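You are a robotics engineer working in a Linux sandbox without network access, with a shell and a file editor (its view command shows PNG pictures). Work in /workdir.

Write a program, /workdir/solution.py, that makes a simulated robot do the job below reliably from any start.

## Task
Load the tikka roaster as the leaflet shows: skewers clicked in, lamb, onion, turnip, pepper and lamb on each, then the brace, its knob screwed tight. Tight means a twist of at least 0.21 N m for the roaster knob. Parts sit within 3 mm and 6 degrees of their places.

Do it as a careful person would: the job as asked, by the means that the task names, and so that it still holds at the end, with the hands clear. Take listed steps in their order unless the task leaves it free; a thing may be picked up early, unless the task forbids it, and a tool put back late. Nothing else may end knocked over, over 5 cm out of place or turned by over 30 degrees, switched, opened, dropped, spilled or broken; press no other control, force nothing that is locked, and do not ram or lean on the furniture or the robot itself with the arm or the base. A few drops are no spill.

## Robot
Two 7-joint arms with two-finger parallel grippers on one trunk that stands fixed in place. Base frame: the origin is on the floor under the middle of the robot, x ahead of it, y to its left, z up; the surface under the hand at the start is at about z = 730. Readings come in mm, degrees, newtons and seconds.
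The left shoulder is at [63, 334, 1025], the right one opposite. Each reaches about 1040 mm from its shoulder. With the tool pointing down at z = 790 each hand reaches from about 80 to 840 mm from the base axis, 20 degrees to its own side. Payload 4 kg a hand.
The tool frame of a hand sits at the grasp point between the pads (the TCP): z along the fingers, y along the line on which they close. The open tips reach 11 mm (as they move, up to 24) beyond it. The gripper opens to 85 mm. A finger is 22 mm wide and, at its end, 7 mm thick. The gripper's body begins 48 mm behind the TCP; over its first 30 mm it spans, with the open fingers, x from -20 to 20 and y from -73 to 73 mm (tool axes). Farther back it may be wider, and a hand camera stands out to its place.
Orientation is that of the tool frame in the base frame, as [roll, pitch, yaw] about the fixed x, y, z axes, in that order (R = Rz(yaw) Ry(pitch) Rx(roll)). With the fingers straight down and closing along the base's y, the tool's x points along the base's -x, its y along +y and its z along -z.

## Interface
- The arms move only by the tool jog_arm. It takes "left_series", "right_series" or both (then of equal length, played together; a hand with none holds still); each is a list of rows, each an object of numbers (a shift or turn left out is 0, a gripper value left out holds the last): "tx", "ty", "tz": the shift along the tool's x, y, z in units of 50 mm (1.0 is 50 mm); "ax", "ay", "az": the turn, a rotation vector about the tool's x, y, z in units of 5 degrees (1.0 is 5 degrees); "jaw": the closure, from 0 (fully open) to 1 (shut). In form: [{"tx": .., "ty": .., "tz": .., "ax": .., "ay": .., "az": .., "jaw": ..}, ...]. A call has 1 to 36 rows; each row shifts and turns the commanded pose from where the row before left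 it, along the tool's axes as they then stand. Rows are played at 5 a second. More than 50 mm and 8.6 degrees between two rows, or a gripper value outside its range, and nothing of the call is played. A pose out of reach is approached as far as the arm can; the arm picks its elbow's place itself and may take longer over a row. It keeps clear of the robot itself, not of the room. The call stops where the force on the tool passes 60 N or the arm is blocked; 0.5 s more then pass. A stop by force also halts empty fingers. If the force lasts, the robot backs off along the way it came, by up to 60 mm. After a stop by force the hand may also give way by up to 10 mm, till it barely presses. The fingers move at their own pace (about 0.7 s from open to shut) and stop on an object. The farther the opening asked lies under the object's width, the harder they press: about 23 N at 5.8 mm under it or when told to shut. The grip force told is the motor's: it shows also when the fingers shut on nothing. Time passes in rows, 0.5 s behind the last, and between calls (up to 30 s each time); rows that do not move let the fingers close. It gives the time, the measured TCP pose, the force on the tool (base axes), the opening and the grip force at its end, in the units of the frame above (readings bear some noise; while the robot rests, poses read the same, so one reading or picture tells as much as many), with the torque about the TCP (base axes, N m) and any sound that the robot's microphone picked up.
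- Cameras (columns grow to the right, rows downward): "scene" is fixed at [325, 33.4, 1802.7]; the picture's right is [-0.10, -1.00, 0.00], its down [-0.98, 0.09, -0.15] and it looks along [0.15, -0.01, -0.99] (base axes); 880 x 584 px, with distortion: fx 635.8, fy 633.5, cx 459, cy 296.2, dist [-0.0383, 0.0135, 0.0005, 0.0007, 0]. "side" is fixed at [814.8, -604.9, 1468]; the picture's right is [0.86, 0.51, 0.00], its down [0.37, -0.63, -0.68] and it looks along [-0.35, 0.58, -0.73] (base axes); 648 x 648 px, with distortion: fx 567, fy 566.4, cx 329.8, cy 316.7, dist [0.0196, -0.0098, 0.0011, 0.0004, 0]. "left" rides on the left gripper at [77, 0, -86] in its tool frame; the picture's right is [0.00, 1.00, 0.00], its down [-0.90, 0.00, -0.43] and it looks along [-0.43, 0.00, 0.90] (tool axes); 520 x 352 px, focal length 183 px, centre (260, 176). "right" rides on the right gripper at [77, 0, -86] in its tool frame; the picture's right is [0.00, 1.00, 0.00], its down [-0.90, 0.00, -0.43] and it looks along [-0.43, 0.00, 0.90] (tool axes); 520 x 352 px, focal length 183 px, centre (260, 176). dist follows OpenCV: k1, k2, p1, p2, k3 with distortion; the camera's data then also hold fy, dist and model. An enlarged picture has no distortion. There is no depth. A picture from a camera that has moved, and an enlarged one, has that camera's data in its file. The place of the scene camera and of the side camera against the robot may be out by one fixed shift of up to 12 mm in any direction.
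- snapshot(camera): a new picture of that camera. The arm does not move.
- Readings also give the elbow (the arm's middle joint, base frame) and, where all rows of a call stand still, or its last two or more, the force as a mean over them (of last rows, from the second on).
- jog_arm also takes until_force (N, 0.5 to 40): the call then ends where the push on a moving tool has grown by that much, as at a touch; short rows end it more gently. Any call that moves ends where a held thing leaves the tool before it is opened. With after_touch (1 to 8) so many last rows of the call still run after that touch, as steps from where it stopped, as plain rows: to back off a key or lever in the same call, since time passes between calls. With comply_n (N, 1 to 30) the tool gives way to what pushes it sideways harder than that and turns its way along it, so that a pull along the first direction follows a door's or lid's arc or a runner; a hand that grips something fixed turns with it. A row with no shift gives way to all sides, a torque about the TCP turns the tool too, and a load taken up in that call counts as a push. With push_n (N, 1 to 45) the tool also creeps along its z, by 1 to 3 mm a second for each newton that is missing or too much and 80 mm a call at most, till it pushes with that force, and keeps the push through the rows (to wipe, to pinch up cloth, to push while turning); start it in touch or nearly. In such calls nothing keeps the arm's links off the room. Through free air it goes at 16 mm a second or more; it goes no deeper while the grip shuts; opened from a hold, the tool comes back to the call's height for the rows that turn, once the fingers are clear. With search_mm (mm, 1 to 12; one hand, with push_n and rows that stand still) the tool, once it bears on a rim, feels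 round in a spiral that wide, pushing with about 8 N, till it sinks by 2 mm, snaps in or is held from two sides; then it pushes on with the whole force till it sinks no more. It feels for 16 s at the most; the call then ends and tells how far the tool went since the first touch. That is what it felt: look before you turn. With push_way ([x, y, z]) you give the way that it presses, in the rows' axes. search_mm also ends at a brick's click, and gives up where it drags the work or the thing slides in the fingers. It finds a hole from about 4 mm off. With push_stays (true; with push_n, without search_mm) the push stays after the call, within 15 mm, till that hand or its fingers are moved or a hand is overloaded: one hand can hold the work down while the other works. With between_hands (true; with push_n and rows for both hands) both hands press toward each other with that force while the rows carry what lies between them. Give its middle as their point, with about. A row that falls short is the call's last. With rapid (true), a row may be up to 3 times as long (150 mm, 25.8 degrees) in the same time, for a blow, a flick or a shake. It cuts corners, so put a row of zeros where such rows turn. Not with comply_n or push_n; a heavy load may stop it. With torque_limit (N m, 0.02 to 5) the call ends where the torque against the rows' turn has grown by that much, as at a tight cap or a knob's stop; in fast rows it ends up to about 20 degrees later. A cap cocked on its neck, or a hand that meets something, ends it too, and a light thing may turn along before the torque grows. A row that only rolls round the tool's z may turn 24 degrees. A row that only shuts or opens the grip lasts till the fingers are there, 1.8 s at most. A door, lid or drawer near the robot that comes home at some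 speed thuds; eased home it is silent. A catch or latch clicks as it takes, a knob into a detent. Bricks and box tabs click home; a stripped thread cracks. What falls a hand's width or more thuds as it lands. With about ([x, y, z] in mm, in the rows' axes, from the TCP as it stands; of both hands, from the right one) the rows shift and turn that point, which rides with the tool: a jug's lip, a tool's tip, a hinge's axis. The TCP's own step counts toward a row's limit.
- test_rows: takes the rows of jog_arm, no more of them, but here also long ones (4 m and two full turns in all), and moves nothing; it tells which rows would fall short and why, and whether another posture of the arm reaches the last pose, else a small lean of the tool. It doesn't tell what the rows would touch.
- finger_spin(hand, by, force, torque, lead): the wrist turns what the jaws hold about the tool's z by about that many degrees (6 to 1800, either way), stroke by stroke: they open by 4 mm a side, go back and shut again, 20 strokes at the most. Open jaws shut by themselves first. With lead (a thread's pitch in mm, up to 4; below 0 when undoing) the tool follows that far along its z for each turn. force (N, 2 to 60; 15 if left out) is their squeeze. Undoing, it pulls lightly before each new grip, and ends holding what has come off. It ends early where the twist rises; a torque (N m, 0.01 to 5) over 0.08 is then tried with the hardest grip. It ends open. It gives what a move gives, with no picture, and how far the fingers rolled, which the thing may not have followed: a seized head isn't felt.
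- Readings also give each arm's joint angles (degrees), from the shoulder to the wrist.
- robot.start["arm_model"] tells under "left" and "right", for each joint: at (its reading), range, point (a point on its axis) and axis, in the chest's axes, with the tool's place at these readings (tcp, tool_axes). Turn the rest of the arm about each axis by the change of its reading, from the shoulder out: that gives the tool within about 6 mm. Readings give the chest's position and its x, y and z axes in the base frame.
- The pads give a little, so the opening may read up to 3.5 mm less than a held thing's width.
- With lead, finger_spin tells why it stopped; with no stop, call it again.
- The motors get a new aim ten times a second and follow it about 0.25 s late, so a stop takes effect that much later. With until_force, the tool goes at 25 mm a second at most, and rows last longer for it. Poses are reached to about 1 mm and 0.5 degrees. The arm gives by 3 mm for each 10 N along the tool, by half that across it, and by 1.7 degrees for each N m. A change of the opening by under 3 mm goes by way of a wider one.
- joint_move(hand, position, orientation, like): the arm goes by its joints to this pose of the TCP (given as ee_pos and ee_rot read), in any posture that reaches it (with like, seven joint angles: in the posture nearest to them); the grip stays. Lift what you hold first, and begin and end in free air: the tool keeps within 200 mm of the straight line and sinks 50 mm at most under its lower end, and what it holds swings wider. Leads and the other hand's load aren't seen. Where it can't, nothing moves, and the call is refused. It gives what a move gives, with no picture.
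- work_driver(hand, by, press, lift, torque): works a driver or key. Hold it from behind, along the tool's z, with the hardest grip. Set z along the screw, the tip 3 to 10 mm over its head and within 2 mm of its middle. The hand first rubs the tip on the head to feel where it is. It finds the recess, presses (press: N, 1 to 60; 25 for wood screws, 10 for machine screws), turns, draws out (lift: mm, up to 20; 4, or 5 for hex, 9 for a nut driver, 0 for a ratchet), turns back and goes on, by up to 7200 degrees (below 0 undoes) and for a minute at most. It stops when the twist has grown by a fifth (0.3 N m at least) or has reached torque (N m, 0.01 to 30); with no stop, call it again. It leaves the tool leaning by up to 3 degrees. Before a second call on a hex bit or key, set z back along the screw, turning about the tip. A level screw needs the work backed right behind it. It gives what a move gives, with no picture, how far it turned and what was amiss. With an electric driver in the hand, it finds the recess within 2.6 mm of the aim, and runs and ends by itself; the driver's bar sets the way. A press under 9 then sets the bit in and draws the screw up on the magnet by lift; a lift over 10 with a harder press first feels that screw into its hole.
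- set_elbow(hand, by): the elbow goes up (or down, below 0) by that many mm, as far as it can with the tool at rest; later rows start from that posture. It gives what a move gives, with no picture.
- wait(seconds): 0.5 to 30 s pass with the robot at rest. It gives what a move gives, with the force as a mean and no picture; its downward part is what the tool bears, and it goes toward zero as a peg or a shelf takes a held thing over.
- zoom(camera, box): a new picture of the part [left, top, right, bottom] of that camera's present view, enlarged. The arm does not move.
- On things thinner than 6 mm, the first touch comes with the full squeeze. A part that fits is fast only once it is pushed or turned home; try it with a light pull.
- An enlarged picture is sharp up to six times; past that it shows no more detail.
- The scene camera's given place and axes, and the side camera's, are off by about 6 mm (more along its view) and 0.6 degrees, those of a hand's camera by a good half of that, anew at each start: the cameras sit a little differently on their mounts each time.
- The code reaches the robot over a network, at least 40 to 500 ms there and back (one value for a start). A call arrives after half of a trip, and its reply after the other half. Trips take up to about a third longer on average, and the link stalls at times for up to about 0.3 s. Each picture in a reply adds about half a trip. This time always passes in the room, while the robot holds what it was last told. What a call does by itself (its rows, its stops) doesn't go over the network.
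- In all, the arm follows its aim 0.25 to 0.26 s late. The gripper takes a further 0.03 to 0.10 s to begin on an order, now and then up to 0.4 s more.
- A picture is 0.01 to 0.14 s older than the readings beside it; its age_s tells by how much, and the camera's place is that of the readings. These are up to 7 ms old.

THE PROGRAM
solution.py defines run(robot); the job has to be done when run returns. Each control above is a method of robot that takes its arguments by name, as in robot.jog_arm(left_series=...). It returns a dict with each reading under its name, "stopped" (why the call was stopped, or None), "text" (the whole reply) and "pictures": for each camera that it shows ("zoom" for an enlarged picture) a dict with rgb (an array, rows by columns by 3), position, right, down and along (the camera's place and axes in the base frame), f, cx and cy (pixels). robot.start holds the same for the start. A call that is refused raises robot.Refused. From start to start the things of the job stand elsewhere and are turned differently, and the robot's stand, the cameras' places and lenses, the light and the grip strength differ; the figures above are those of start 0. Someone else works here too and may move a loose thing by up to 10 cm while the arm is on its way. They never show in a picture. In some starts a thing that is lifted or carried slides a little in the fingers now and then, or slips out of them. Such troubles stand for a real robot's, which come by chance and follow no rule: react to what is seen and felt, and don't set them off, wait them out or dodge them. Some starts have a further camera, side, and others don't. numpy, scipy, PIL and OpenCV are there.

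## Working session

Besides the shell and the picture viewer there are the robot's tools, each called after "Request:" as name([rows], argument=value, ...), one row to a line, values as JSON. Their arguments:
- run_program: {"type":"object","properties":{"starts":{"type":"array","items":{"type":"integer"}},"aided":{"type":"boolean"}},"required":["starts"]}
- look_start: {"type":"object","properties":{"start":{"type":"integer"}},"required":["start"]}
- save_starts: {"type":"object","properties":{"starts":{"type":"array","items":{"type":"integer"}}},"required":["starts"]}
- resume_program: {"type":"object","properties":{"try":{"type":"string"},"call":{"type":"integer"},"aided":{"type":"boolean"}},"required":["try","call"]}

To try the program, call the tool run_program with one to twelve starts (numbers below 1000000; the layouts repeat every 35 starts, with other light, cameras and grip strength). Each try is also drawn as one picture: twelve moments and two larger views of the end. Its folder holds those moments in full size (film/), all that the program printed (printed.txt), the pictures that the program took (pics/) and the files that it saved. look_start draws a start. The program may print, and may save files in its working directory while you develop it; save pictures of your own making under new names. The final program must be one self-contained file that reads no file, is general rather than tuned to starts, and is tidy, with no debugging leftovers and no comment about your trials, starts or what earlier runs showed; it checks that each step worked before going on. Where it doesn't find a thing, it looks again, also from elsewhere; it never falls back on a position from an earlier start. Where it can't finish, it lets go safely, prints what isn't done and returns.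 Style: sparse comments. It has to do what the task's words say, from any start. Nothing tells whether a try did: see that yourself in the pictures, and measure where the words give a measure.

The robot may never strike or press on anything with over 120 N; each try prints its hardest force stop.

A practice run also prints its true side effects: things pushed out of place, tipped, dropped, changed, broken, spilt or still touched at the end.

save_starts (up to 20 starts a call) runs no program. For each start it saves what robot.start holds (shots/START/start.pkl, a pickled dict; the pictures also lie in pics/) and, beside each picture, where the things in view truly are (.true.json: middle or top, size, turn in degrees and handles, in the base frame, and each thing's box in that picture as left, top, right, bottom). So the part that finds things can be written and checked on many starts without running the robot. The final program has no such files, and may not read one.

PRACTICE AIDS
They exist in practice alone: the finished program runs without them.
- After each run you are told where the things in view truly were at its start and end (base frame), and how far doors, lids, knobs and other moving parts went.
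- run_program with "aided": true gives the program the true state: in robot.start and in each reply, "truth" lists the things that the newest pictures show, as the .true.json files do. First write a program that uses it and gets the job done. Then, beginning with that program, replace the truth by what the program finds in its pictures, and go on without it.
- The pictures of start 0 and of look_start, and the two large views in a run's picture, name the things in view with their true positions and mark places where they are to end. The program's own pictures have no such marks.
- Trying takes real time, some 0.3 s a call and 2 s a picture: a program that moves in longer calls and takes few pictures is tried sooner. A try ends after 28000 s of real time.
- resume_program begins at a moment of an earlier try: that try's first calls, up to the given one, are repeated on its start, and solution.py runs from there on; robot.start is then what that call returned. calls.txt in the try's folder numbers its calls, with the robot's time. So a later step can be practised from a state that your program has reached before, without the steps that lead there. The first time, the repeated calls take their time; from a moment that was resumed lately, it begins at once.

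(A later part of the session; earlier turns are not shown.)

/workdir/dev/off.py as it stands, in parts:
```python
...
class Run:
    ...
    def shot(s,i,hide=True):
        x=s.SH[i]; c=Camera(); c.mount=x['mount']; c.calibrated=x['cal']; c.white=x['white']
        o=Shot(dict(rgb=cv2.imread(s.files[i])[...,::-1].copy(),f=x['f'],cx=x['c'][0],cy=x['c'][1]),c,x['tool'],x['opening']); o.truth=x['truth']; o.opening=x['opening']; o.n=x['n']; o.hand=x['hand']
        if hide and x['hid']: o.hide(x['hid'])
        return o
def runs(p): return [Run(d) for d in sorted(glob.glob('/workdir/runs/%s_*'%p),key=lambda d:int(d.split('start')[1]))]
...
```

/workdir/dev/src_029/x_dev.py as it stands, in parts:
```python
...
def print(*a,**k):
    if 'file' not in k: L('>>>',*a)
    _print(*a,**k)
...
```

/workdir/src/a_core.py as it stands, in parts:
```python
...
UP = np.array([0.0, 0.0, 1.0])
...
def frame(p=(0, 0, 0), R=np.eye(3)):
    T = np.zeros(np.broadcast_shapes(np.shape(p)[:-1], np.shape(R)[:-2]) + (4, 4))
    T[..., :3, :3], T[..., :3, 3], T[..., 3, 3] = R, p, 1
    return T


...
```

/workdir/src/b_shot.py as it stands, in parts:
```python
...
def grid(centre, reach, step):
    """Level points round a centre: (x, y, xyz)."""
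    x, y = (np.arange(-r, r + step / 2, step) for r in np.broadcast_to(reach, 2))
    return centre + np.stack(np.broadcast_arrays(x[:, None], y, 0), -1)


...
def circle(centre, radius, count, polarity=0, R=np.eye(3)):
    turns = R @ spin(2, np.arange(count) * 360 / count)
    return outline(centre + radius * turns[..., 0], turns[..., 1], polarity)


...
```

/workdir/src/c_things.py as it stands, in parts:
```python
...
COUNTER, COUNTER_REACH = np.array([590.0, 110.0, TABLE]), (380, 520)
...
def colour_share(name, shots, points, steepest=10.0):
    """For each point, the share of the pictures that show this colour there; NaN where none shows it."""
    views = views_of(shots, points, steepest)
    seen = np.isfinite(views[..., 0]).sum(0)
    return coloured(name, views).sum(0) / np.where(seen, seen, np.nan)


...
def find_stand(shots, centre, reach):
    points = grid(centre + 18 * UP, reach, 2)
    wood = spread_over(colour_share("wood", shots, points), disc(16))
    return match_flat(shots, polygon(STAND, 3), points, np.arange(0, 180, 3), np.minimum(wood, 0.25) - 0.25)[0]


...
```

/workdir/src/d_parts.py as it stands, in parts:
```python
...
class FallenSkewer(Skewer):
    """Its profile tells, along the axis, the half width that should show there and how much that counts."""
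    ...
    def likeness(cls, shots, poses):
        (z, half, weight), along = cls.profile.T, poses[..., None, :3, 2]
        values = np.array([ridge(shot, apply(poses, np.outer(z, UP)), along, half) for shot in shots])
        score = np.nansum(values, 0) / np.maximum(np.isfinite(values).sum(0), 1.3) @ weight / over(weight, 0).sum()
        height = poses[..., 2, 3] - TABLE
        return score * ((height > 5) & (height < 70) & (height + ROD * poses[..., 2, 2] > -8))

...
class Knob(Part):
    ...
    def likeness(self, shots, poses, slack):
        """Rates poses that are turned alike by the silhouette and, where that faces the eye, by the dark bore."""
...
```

View /workdir/v/a.png

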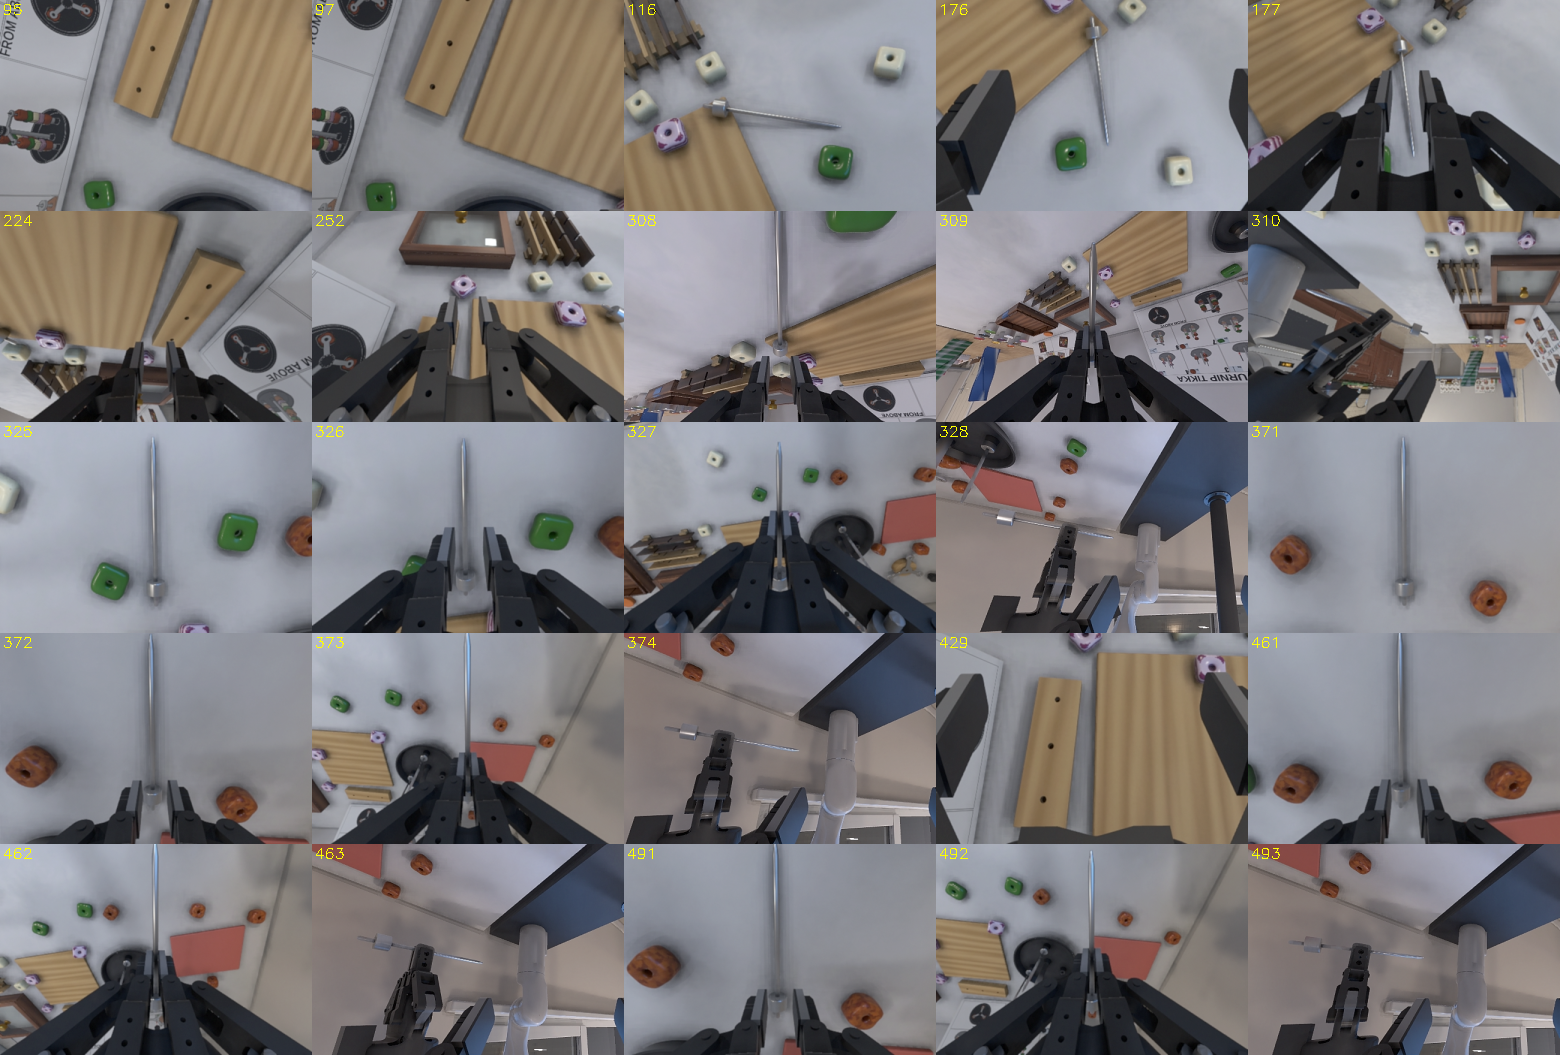

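```bash
cd /workdir/dev; export OMP_NUM_THREADS=1 OPENBLAS_NUM_THREADS=1; cat > t1.py <<'E'
from off import *
import sys
def feats(shots,stand):
    holes=stand@frame(np.outer([-50,0,50],[0,1,0])+13.7*UP); out=[]
    for h in holes:
        old=np.nan_to_num(colour_share("wood",shots,grid(h[:3,3],5,1)),nan=1).mean()
        ring=circle(h[:3,3],6.5,16)[:,:3]
        new=np.nanmean(colour_share("wood",shots,ring,1.0))
        out.append((old,new,float(FallenSkewer.likeness(shots,h))))
    return out
for p in sys.argv[1:]:
  for r in runs(p):
    n=len(r.SH); surveys=[i for i in range(n-11) if [r.SH[i+k]['f']<190 for k in range(12)]==[True,False,False]*4 and r.SH[i]['hand']=='right' and r.SH[i+6]['hand']=='left']
    cal={x['hand']:x['mount'] for x in r.SH}
    for j,i in enumerate(surveys[:3]):
        sh=[r.shot(i+k,hide=False) for k in range(12) if k%3]
        for s in sh: s.camera.mount=cal[s.hand]
        if j==0: stand,sc=find_stand(sh,COUNTER,COUNTER_REACH)
        print(p,r.name,i,' | '.join('%.2f %.2f %.2f'%f for f in feats(sh,stand)))
E
python t1.py 025 028 2>&1 | head -60
```

```text
025 1 0 0.00 0.00 0.22 | 0.00 0.00 0.23 | 0.00 0.00 0.34
025 2 0 0.00 0.00 0.11 | 0.00 0.00 0.21 | 0.00 0.00 0.34
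025 3 0 0.00 0.00 0.18 | 0.00 0.00 0.13 | 0.00 0.00 0.13
025 5 0 0.00 0.00 0.49 | 0.00 0.00 0.16 | 0.00 0.00 0.10
025 8 0 0.00 0.00 0.40 | 0.00 0.00 0.45 | 0.00 0.00 0.27
025 9 0 0.00 0.00 0.51 | 0.00 0.00 0.57 | 0.00 0.00 0.09
025 10 0 0.00 0.00 0.56 | 0.00 0.00 0.36 | 0.00 0.00 0.13
025 12 0 0.00 0.00 0.32 | 0.00 0.00 0.25 | 0.00 0.00 0.11
025 16 0 0.00 0.00 0.28 | 0.00 0.00 0.33 | 0.00 0.00 0.27
025 17 0 0.00 0.00 0.21 | 0.00 0.00 0.41 | 0.00 0.00 0.58
025 17 97 0.90 0.97 0.00 | 0.00 0.00 0.34 | 0.00 0.00 0.29
025 18 0 0.00 0.00 0.08 | 0.00 0.00 0.10 | 0.00 0.00 0.14
025 19 0 0.00 0.00 0.07 | 0.00 0.00 0.03 | 0.00 0.00 0.11
Traceback (most recent call last):
  File "/workdir/dev/t1.py", line 12, in <module>
    for r in runs(p):
             ~~~~^^^
  File "/workdir/dev/off.py", line 37, in runs
    def runs(p): return [Run(d) for d in sorted(glob.glob('/workdir/runs/%s_*'%p),key=lambda d:int(d.split('start')[1]))]
                         ~~~^^^
  File "/workdir/dev/off.py", line 30, in __init__
    s.d=d=d if '/' in d else '/workdir/runs/'+d.replace('_','_start'); s.SH,s.EV,s.CALLS=pickle.load(open(d+'/dev.pkl','rb'))
                                                                                         ~~~~~~~~~~~^^^^^^^^^^^^^^^^^^^^^^^^^
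EOFError: Ran out of input
```

```bash
cd /workdir; ls; wc -l src/*.py; diff -rq src dev/src_029; ls runs | tail -15
```

```text
__pycache__
build.sh
dev
log.txt
pics
runs
shots
solution.py
src
start0
v
   139 src/a_core.py
   326 src/b_shot.py
    87 src/c_things.py
   548 src/d_parts.py
   268 src/e_scene.py
   167 src/f_arm.py
   238 src/g_plan.py
   525 src/h_job.py
   171 src/x_dev.py
  2469 total
028_start61
028_start63
028_start65
029_start1000
029_start1001
029_start1002
029_start1003
029_start1004
029_start1005
029_start1006
029_start1007
029_start1008
029_start1009
029_start1010
029_start1011
```

```bash
cd /workdir; cat src/h_job.py
```

```text
# The job

TILES = [[0, 0, 312, 211], [208, 0, 520, 211]]
SURVEY_SHIFTS = [(0, 0), (50, -80), (-40, 30), (70, 40)]
TIGHT = 0.3


class Unfinished(Exception):
    """The job can't be carried on."""


class Job:
    def __init__(self, robot):
        readings = dict(robot.start)
        self.arms = [Arm(robot, readings, name) for name in ("right", "left")]
        self.scene = Scene(wall=frame(self.arms[1].kinematics.shoulder + [0, 150, 0]))
        self.roaster = self.scene.roaster
        self.planner = Planner(self.scene, self.arms)
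        self.surveys, self.screwed, self.entering, self.lost = 0, 0, None, None
        self.troubles = Setback, robot.Refused, ValueError, IndexError, cv2.error

    # Moving

    def withdraw(self, arm):
        """Brings a hand up to hovering height, by the way it went down."""
        legs = [(pose, step) for pose, step in zip(arm.way_out, (12, 40)) if pose[2, 3] > arm.tool[2, 3] + 3]
        arm.way_out = []
        if legs:
            arm.move(*legs)
        free = raised(arm.tool, extremities(arm.opening, arm.load, arm.load and arm.load.held))
        if free[2, 3] > arm.tool[2, 3] + 15:
            arm.move((free, 25))

    def go(self, arm, path):
        """Takes a hand to the start of a path by its joints; while that is refused, it moves on into the open."""
        self.withdraw(arm)
        for roundabout in (False, True) * 3:
            *stops, end = self.planner.route(arm, path, roundabout)
            try:
                if arm.load and arm.load.firm and not stops and np.abs(end - arm.joints).max() < 80:
                    arm.glide(end)
                for posture in stops:
                    arm.swing(arm.kinematics.forward(posture)[2], posture)
                if np.abs(end - arm.joints).max() > 24:
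                    arm.swing(path[0], end)
                elif norm(arm.tool - path[0]) > 0.5:
                    arm.move((path[0], 45))
                return
            except arm.robot.Refused:
                if roundabout:
                    toward = np.array([490, 150 * arm.side, HOVER + 220]) - arm.tool[:3, 3]
                    arm.jog((shifted(arm.tool, np.clip(toward, -90, 110)), 35))
        arm.move((path[0], 35))

    def park(self, arm):
        if not arm.resting:
            self.go(arm, arm.rest[None])

    def travel(self, arm, path):
        if self.surveys or arm.name == "left":
            self.park(self.planner.other(arm))
        self.go(arm, path)

    # Looking

    def photograph(self):
        """Wide and enlarged pictures of the whole counter, from other places each time."""
        shift = SURVEY_SHIFTS[self.surveys % len(SURVEY_SHIFTS)]
        wide, tiles = [], []
        for arm, y in zip(self.arms, (-130, 270)):
            shots = []
            for x, tilt in ((370, 0), (570, 25)):
                self.travel(arm, frame([x + shift[0], y + shift[1], TABLE + 280], down(0, tilt))[None])
                if arm.opening < 80:
                    arm.set_opening(OPEN)
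                shots += [arm.look(box=box) for box in (None, *TILES)]
            if not self.surveys:
                arm.camera.balance(shots, grid(np.array([380, 100, TABLE]), (110, 330), 8))
            wide += shots[::3]
            tiles += [shot for shot in shots if shot not in wide]
        self.surveys += 1
        return wide, tiles

    def take_stock(self, wide, tiles):
        self.scene.parts = [part for kind in dict.fromkeys(self.roaster.lacking())
                            for part in self.scene.search(kind, tiles)]
        points = grid(np.array([430, 60, TABLE]), (130, 300), 4)
        self.scene.bare = points, colour_share("bare", wide, points)

    def get_to_know(self):
        for _ in SURVEY_SHIFTS:
            wide, tiles = self.photograph()
            (wall, wall_seen), (leaflet, leaflet_seen) = find_wall(wide[2:]), find_leaflet(wide)
            if wall_seen > 0.4 and leaflet_seen > 0.4 and self.roaster.find(wide):
                break
        else:
            raise Unfinished("the roaster and its leaflet weren't found")
        self.scene.wall, self.scene.leaflet = wall, leaflet
        for arm in self.arms[::-1]:
            self.calibrate(arm)
        self.scene.wall, self.scene.leaflet = find_wall(wide[2:])[0], find_leaflet(wide)[0]
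        self.take_stock(wide, tiles)

    def look_round(self, arm, point, radius):
        """Pictures of a place from four sides."""
        shots = []
        for turn, tilt, aside in ((-60, 5, 90), (0, 45, -70), (0, 22, 0), (60, 5, -90)):
            turned, more = (a.ravel() for a in np.meshgrid(np.arange(-60, 61, 15), np.arange(-20, 31, 10)))
            R = down(bearing(point - arm.kinematics.shoulder) + turn + turned, tilt + more)
            poses = viewpoint(point, R, tilt + more - 14, HOVER + 15, aside)
            self.travel(arm, self.planner.best_view(arm, poses, (turned / 80) ** 2 + (more / 25) ** 2)[None])
            if arm.opening < 80:
                arm.set_opening(OPEN)
            shots.append(arm.look(point, radius))
        return shots

    def calibrate(self, arm):
        """Finds how the hand's camera sits on its mount, from several views of the empty roaster."""
        for _ in range(4):
            if self.roaster.calibrate(arm.camera, self.look_round(arm, self.roaster.at + 25 * UP, 125)):
                return
            shot = arm.look()
            self.scene.mask(shot, loaded=False)
            if not self.roaster.find([shot]):
                self.roaster.find(self.photograph()[0])
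        raise Unfinished(f"the {arm.name} camera couldn't be set by the roaster")

    def see_roaster(self, arm):
        """Brings the roaster's place up to date; returns the picture, or None if it had been moved."""
        shot = arm.look_past_load(self.roaster.at + 30 * UP, 125)
        if self.roaster.refit(shot, [4, 2.5, 1.5, 1]):
            return None if self.roaster.find_turn([shot], 1, 0.2) else shot
        if isinstance(arm.load, Skewer) and self.roaster.hidden_in(shot):
            return shot
        for _ in range(3):
            if self.scene.find_roaster([arm.look_past_load()]):
                return None
            arm.move((self.planner.best_view(arm, shifted(arm.tool, 70 * ALL_ROUND[..., 0] + 20 * UP)), 40))
        raise Setback("the roaster is out of sight")

    def see_load(self, arm, view):
        """Looks how a hand's load sits in its fingers."""
        part, watcher = arm.load, self.planner.other(arm)
        plan = self.planner.watching(watcher, arm) if view is BESIDE else None
        if view is BLIND or plan and plan.cost > 8:
            return
        shots = [arm.look(part.middle, part.radius)]
        if plan:
            self.go(watcher, plan.path)
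            shots.append(watcher.look(part.middle, part.radius + 30))
            shots[-1].hide(apply(arm.tool, box_corners(hand_boxes(arm.opening))))
            self.park(watcher)
        part.follow(arm.tool, shots)
        arm.play([{}])

    def look_again(self, kind, point):
        """Searches the neighbourhood of a point afresh for parts of a kind."""
        point = np.clip(point, COUNTER - [240, 300, -15], COUNTER + [130, 220, 15])
        shots = self.look_round(self.arms[int(point[1] > self.roaster.at[1])], point, 170)
        self.see_dish(shots)
        found = self.scene.search(kind, shots, point, 230)
        self.scene.parts = found + [part for part in self.scene.parts
                                    if not (isinstance(part, kind) and any(part.beside(new) for new in found))]

    def choose(self, kind):
        """The next part of a kind; an awkward one goes first, while there is a choice of places for it."""
        needed = self.roaster.lacking().count(kind)
        self.scene.parts = [part for part in self.scene.parts if isinstance(part, tuple(self.roaster.lacking()))]
        for again in range(2 * len(SURVEY_SHIFTS)):
            known = sorted((part for part in self.scene.parts if isinstance(part, kind)), key=self.scene.doubt)
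            known = [part for part in known[:needed] if self.scene.doubt(part) < (1.5 if again > 1 else 0.8)]
            if len(known) == needed or known and (self.lost is None or again > 1):
                self.lost = None
                return max(known, key=lambda part: lean(part.pose) / 90 + self.roaster.holds(part.at)
                           - 2 * self.scene.doubt(part))
            if again == 0 and self.lost is not None:
                self.look_again(kind, self.lost)
            elif again % 3 == 2:
                self.look_again(kind, self.roaster.at)
            else:
                wide, tiles = self.photograph()
                self.see_dish(wide)
                self.take_stock(wide, tiles)
        raise Unfinished(f"no {kind.kind} was found")

    def lose(self, part):
        self.scene.parts.remove(part)
        self.lost = part.middle

    def see_dish(self, shots):
        """Checks by its rim that the roaster still stands where it stood."""
        before = self.roaster.pose
        rim = placed(before, self.roaster.outline(UP)[:72])
        shots = [shot for shot in shots if np.isfinite(views_of([shot], rim[:, :3], 1.4)).mean() > 0.5]
        if shots and edge_score(shots, rim, np.eye(4), 3) < 0.35:
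            self.scene.find_roaster(shots)

    # Taking

    def examine(self, plan, part):
        """Two close views of a part, the second from above the grip."""
        arm, hover = plan.arm, plan.path[0]
        ways, far = ALL_ROUND[..., 0], 80 + 8 * part.vagueness
        aside = self.planner.best_view(arm, shifted(hover, far * ways), 2 - 2 * np.abs(ways @ hover[:3, 1]))
        self.travel(arm, np.array([aside, *plan.path]))
        if arm.opening < 60:
            arm.set_opening(70)
        shots = [arm.look(part.middle, max(part.radius, 75))]
        arm.move((hover, 40))
        self.see_dish([arm.look()])
        return shots + [arm.look(part.middle, max(part.radius, 75))]

    def locate(self, part, shots):
        before = part.pose
        if not part.locate(self.scene, shots):
            part.pose = before
            self.lose(part)
            raise Setback(f"the {part.kind} isn't where it was seen")

    def plan_pick(self, part, keen):
        plan = self.planner.picking(part, self.roaster.goal(part), keen)
        if plan.cost > 16 + 2 * len(self.scene.missed(part)):
            raise Setback(f"there is no safe grip on the {part.kind}")
        return plan

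    def pick(self, part):
        grip = np.zeros((4, 4))
        try:
            plan = self.plan_pick(part, 0.2)
            grip = plan.path[2]
            shots = self.examine(plan, part)
            self.locate(part, shots)
            plan = self.plan_pick(part, 0.5)
            for _ in range(2):
                arm, grip = plan.arm, plan.path[2]
                self.travel(arm, plan.path)
                arm.way_out = [plan.path[1], plan.path[0]]
                arm.move((plan.path[1], 35), opening=plan.opening, until_force=5 if plan.cost > 10 else None)
                shots.append(arm.look(part.middle, part.radius))
                self.locate(part, shots)
                plan = self.plan_pick(part, 3)
                if plan.arm is arm and norm(turn_between(arm.tool, plan.path[1])) < 18:
                    self.take(arm, part, plan)
                    return plan
            raise Setback(f"the way the {part.kind} lies is unclear")
        except Setback:
            self.scene.misses.append((type(part)(part.pose), grip))
            raise

    def take(self, arm, part, plan):
        _, near, grip = plan.path
        out = unit((near - grip)[:3, 3])
        if arm.distance_to(near) > 2 or abs(arm.opening - plan.opening) > 3:
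            arm.move((near, 10), opening=plan.opening)
        part.handle, part.lay = plan.handle, part.pose[:3, :3]
        part.pose = grip @ plan.held
        overlap = fingertip(part.width) - apply(plan.held, part.handle[None])[0, 2]
        spare, further = max(part.thin * overlap, 4), 5 * (part.thin and overlap < 12)
        free = arm.jog((shifted(grip, 28 * out), 5), until_force=4) and arm.jog((shifted(grip, 5 * out), 4), until_force=4)
        if not (free and arm.jog((shifted(grip, -further * out), 1.5), until_force=3.5)):
            early = over((arm.tool - grip)[:3, 3] @ out, spare)
            if early > part.vagueness:
                raise Setback(f"a finger met something beside the {part.kind}")
            part.pose = shifted(part.pose, early * out)
            arm.move((shifted(arm.tool, (fingertip(part.width) - fingertip(plan.opening) + 0.4) * out), 2))
        arm.grasp(part)
        if type(part) is Brace and self.scene.puck is None and part.at[2] > TABLE + 15:
            self.grip_deeper(arm, part, plan.opening)
        if type(part) is Skewer and part.origin is None and self.click(arm, arm.tool):
            arm.release(9)
            self.scene.parts.remove(part)
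            self.roaster.add(part, inverse(self.roaster.pose) @ part.pose)
            raise Setback("this skewer stood in a socket and only had to be clicked in")
        self.withdraw(arm)

    def grip_deeper(self, arm, brace, opening):
        """Draws the brace out past the edge of its puck, where the fingers can reach below it."""
        start = arm.tool
        out = 17 * unit((apply(brace.pose, brace.handle[None])[0] - brace.at) * [1, 1, 0])
        drawn = shifted(start, out)
        deep = shifted(drawn, -12 * UP)
        room = self.planner.clearance(deep, opening, self.scene.obstacles(brace))
        self.scene.puck = brace.pose
        if room < 6:
            return
        arm.move((shifted(start, 2.5 * UP), 2.5), (shifted(drawn, 2.5 * UP), 6), (shifted(drawn, 0.5 * UP), 1))
        arm.release(opening - brace.width)
        arm.jog((deep, 1.5), until_force=3.5)
        arm.way_out = [shifted(pose, out) for pose in arm.way_out]
        arm.grasp(brace)

    # Fitting

    def put_down(self, arm):
        part = arm.load
        self.see_load(arm, part.views[-1])
        plan = min((self.planner.placing(arm, part, part.held, goal) for goal in self.scene.resting_places(part)),
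                   key=lambda plan: plan.cost)
        if plan.cost > 25:
            self.park(arm)
            return self.let_go(arm)
        _, over_it, above, low = plan.path
        self.travel(arm, plan.path[1:])
        arm.way_out = [above, over_it]
        arm.move((above, 30))
        arm.align(above)
        arm.jog((shifted(low, 8 * UP), 5), (shifted(low, -4 * UP), 1.5), until_force=3.5)
        arm.move((shifted(arm.tool, UP), 2))
        arm.release(12)
        self.withdraw(arm)

    def let_go(self, arm):
        """Lowers the load straight down till something bears it, and leaves it there."""
        part, arm.way_out = arm.load, [arm.tool]
        lowest = apply(arm.tool, extremities(arm.opening, part, part.held))[:, 2].min()
        arm.jog((shifted(arm.tool, (TABLE - 3 - lowest) * UP), 5), until_force=3.5)
        arm.release(12)
        self.lose(part)
        self.withdraw(arm)

    @staticmethod
    def click(arm, seated):
        """Pushes a skewer home; returns whether it snapped in or bears a light pull."""
        arm.heard = ""
        arm.jog((shifted(seated, -10 * UP), 1.2), until_force=12)
        home = arm.tool[2, 3] - seated[2, 3] < 3.5
        return "snap" in arm.heard or home and not arm.jog((shifted(arm.tool, 7 * UP), 0.7), until_force=3)

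    def enter(self, arm, part, goal, seated, height):
        """Lowers a part onto its seat; returns whether it got far enough to be let go."""
        def at(height):
            return shifted(seated, height * UP)

        if isinstance(part, Skewer):
            return arm.jog((at(goal.rise + 5), 4), until_force=5) and self.click(arm, seated)
        if isinstance(part, Piece):
            if arm.jog((at(goal.rise + 3), 5), (at(goal.rise - 16), 2), until_force=4):
                arm.jog((at(height), 5), until_force=6)
            return arm.tool[2, 3] - seated[2, 3] < goal.rise - 11
        arm.jog((at(goal.rise + 3), 4), (at(-10), 1.2), until_force=4 if isinstance(part, Brace) else 12)
        return arm.tool[2, 3] - seated[2, 3] < max(goal.slack, 1.5)

    def bring(self, arm, plan, goal, view, nudge):
        """Carries the load to just above its seat; returns the tool's pose at the seat, or None if the plan is stale."""
        part = arm.load

        def aim():
            seated = self.roaster.pose @ plan.seat @ inverse(part.held)
            seated = shifted(seated, nudge * unit(np.cross(UP, seated[:3, 1])))
            above = shifted(seated, (goal.rise + part.leeway) * UP)
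            arm.way_out = [above, raised(above, extremities(arm.opening, part, part.held), level=SAFE + 5)]
            return seated

        self.travel(arm, plan.path)
        planned = part.held
        self.see_load(arm, view)
        if norm(turn_between(planned, part.held)) > 10 or self.see_roaster(arm) is None:
            return None
        aim()
        if isinstance(part, Skewer):
            arm.move((arm.way_out[1], 35))
            if not arm.jog((arm.way_out[0], 5), until_force=5):
                raise Setback("something stands in the skewer's way")
        else:
            arm.move((arm.way_out[1], 35), (arm.way_out[0], 25))
        if view is OWN and part.firm:
            self.see_load(arm, view)
        shot = arm.look_past_load(self.roaster.at + 30 * UP, 125)
        if not self.roaster.hidden_in(shot) and not self.roaster.refit(shot, [2.5, 1.5, 1]):
            goal.shun(plan.seat)
            return None
        seated = aim()
        arm.align(arm.way_out[0])
        return seated

    def place(self, arm):
        part = arm.load
        goal, misses = self.roaster.goal(part), 0
        for _ in range(len(part.nudges) + 3):
            view = part.views[min(misses, len(part.views) - 1)]
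            if view is BLIND:
                part.held = part.gripped
            plan = self.planner.placing(arm, part, part.held, goal)
            if plan.cost > 14 or misses == len(part.nudges):
                break
            self.entering = arm, part, plan
            try:
                seated = self.bring(arm, plan, goal, view, part.nudges[misses])
            except Setback:
                if not arm.holding:
                    raise
                goal.shun(plan.seat)
                continue
            if seated is None:
                continue
            if self.enter(arm, part, goal, seated, plan.height):
                arm.release(9)
                if not self.confirm():
                    raise Setback(f"the {part.kind} doesn't show in its place")
                return
            print(f"The {part.kind} didn't go in; looking again.")
            self.withdraw(arm)
            misses += 1
        raise Setback(f"the {part.kind} couldn't be fitted from this grip")

    def confirm(self):
        """Looks whether the part last brought to the roaster sits there."""
        arm, part, plan = self.entering
        last_seen = part.pose
        self.withdraw(arm)
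        if norm(turn_between(arm.tool, plan.path[0])) > 30:
            self.travel(arm, plan.path[:1])
        for aside in (0, 50, -50):
            arm.move((plan.path[0] @ frame([0, aside, 0]), 40), opening=70)
            shot = self.see_roaster(arm) or self.see_roaster(arm)
            part.pose = self.roaster.pose @ plan.seat
            seated = shot is not None and part.shows(shot)
            if seated:
                break
        self.entering = None
        if seated:
            self.scene.parts.remove(part)
            self.roaster.add(part, plan.seat)
        else:
            part.pose = last_seen
            self.lose(part)
        return seated

    def tighten(self, knob):
        """Takes the knob on its stud from straight above and spins it down till the twist is reached."""
        held, goal = frame(16.5 * UP, spin(0, 180)), self.roaster.goal(knob)
        plans = {arm: self.planner.placing(arm, knob, held, goal) for arm in self.arms}
        arm = min(plans, key=lambda arm: plans[arm].cost + arm.resting)
        self.travel(arm, plans[arm].path)
        if self.see_roaster(arm) is None:
            raise Setback("the roaster has been moved")
        knob.pose = self.roaster.pose @ plans[arm].seat
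        grip = knob.pose @ inverse(held)
        arm.way_out = [shifted(grip, 30 * UP)]
        arm.move((arm.way_out[0], 30), opening=50)
        arm.align(arm.way_out[0])
        if not arm.jog((grip, 3), until_force=4):
            raise Setback("a finger met something beside the knob")
        self.roaster.knob, self.lost = None, knob.at  # it counts as lost unless the fingers find it
        arm.grasp(knob)
        self.roaster.knob, arm.load = knob, None
        for _ in range(6):
            stopped = arm.call("finger_spin", hand=arm.name, by=1800, force=15, torque=TIGHT, lead=1.25)["stopped"]
            if stopped:
                break
        self.screwed += (grip - arm.tool)[2, 3]
        arm.set_opening(50)
        if "torque" not in (stopped or "") or self.screwed < 2:
            raise Setback("the knob didn't come tight")
        self.withdraw(arm)
        self.roaster.tight = True

    def recover(self):
        """Leaves both hands empty and lifted."""
        for arm in self.arms:
            if arm.load and arm.holding:
                self.entering = None
                self.withdraw(arm)
                self.put_down(arm)
            elif arm.load:
                if not self.entering or isinstance(arm.load, Skewer):
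                    self.entering = None
                    self.lose(arm.load)
                arm.release(12)
            self.withdraw(arm)
        if self.entering:
            self.confirm()

    def advance(self):
        if self.roaster.knob:
            return self.tighten(self.roaster.knob)
        plan = self.pick(self.choose(self.roaster.lacking()[0]))
        if plan.relay:
            self.put_down(plan.arm)
        else:
            self.place(plan.arm)

    def carry_out(self):
        self.get_to_know()
        setbacks = 0
        while self.roaster.lacking():
            left = len(self.roaster.lacking())
            try:
                self.recover()
                if setbacks % 4 == 3:
                    self.see_dish(self.photograph()[0])
                self.advance()
            except self.troubles as trouble:
                print(f"Trying again: {trouble}.")
            setbacks = 0 if len(self.roaster.lacking()) < left else setbacks + 1
            if setbacks > 15:
                raise Unfinished(f"the next {self.roaster.lacking()[0].kind} couldn't be fitted")

    def stand_back(self):
        """Lets go of whatever is held and takes both hands out of the way."""
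        def attempt(step, *arguments):
            try:
                step(*arguments)
            except self.troubles as trouble:
                print(f"While standing back: {trouble}.")

        for _ in range(2):
            attempt(self.recover)
        for arm in self.arms:
            if arm.load:
                attempt(self.let_go, arm)
            attempt(self.park, arm)


def run(robot):
    job = Job(robot)
    try:
        job.carry_out()
    except Exception as reason:
        print(f"Stopped: {reason}.")
    job.stand_back()
    lacking = [kind.kind for kind in job.roaster.lacking()]
    print("Not done: " + ", ".join(lacking) if lacking else "The roaster is loaded and its knob is tight.")
```

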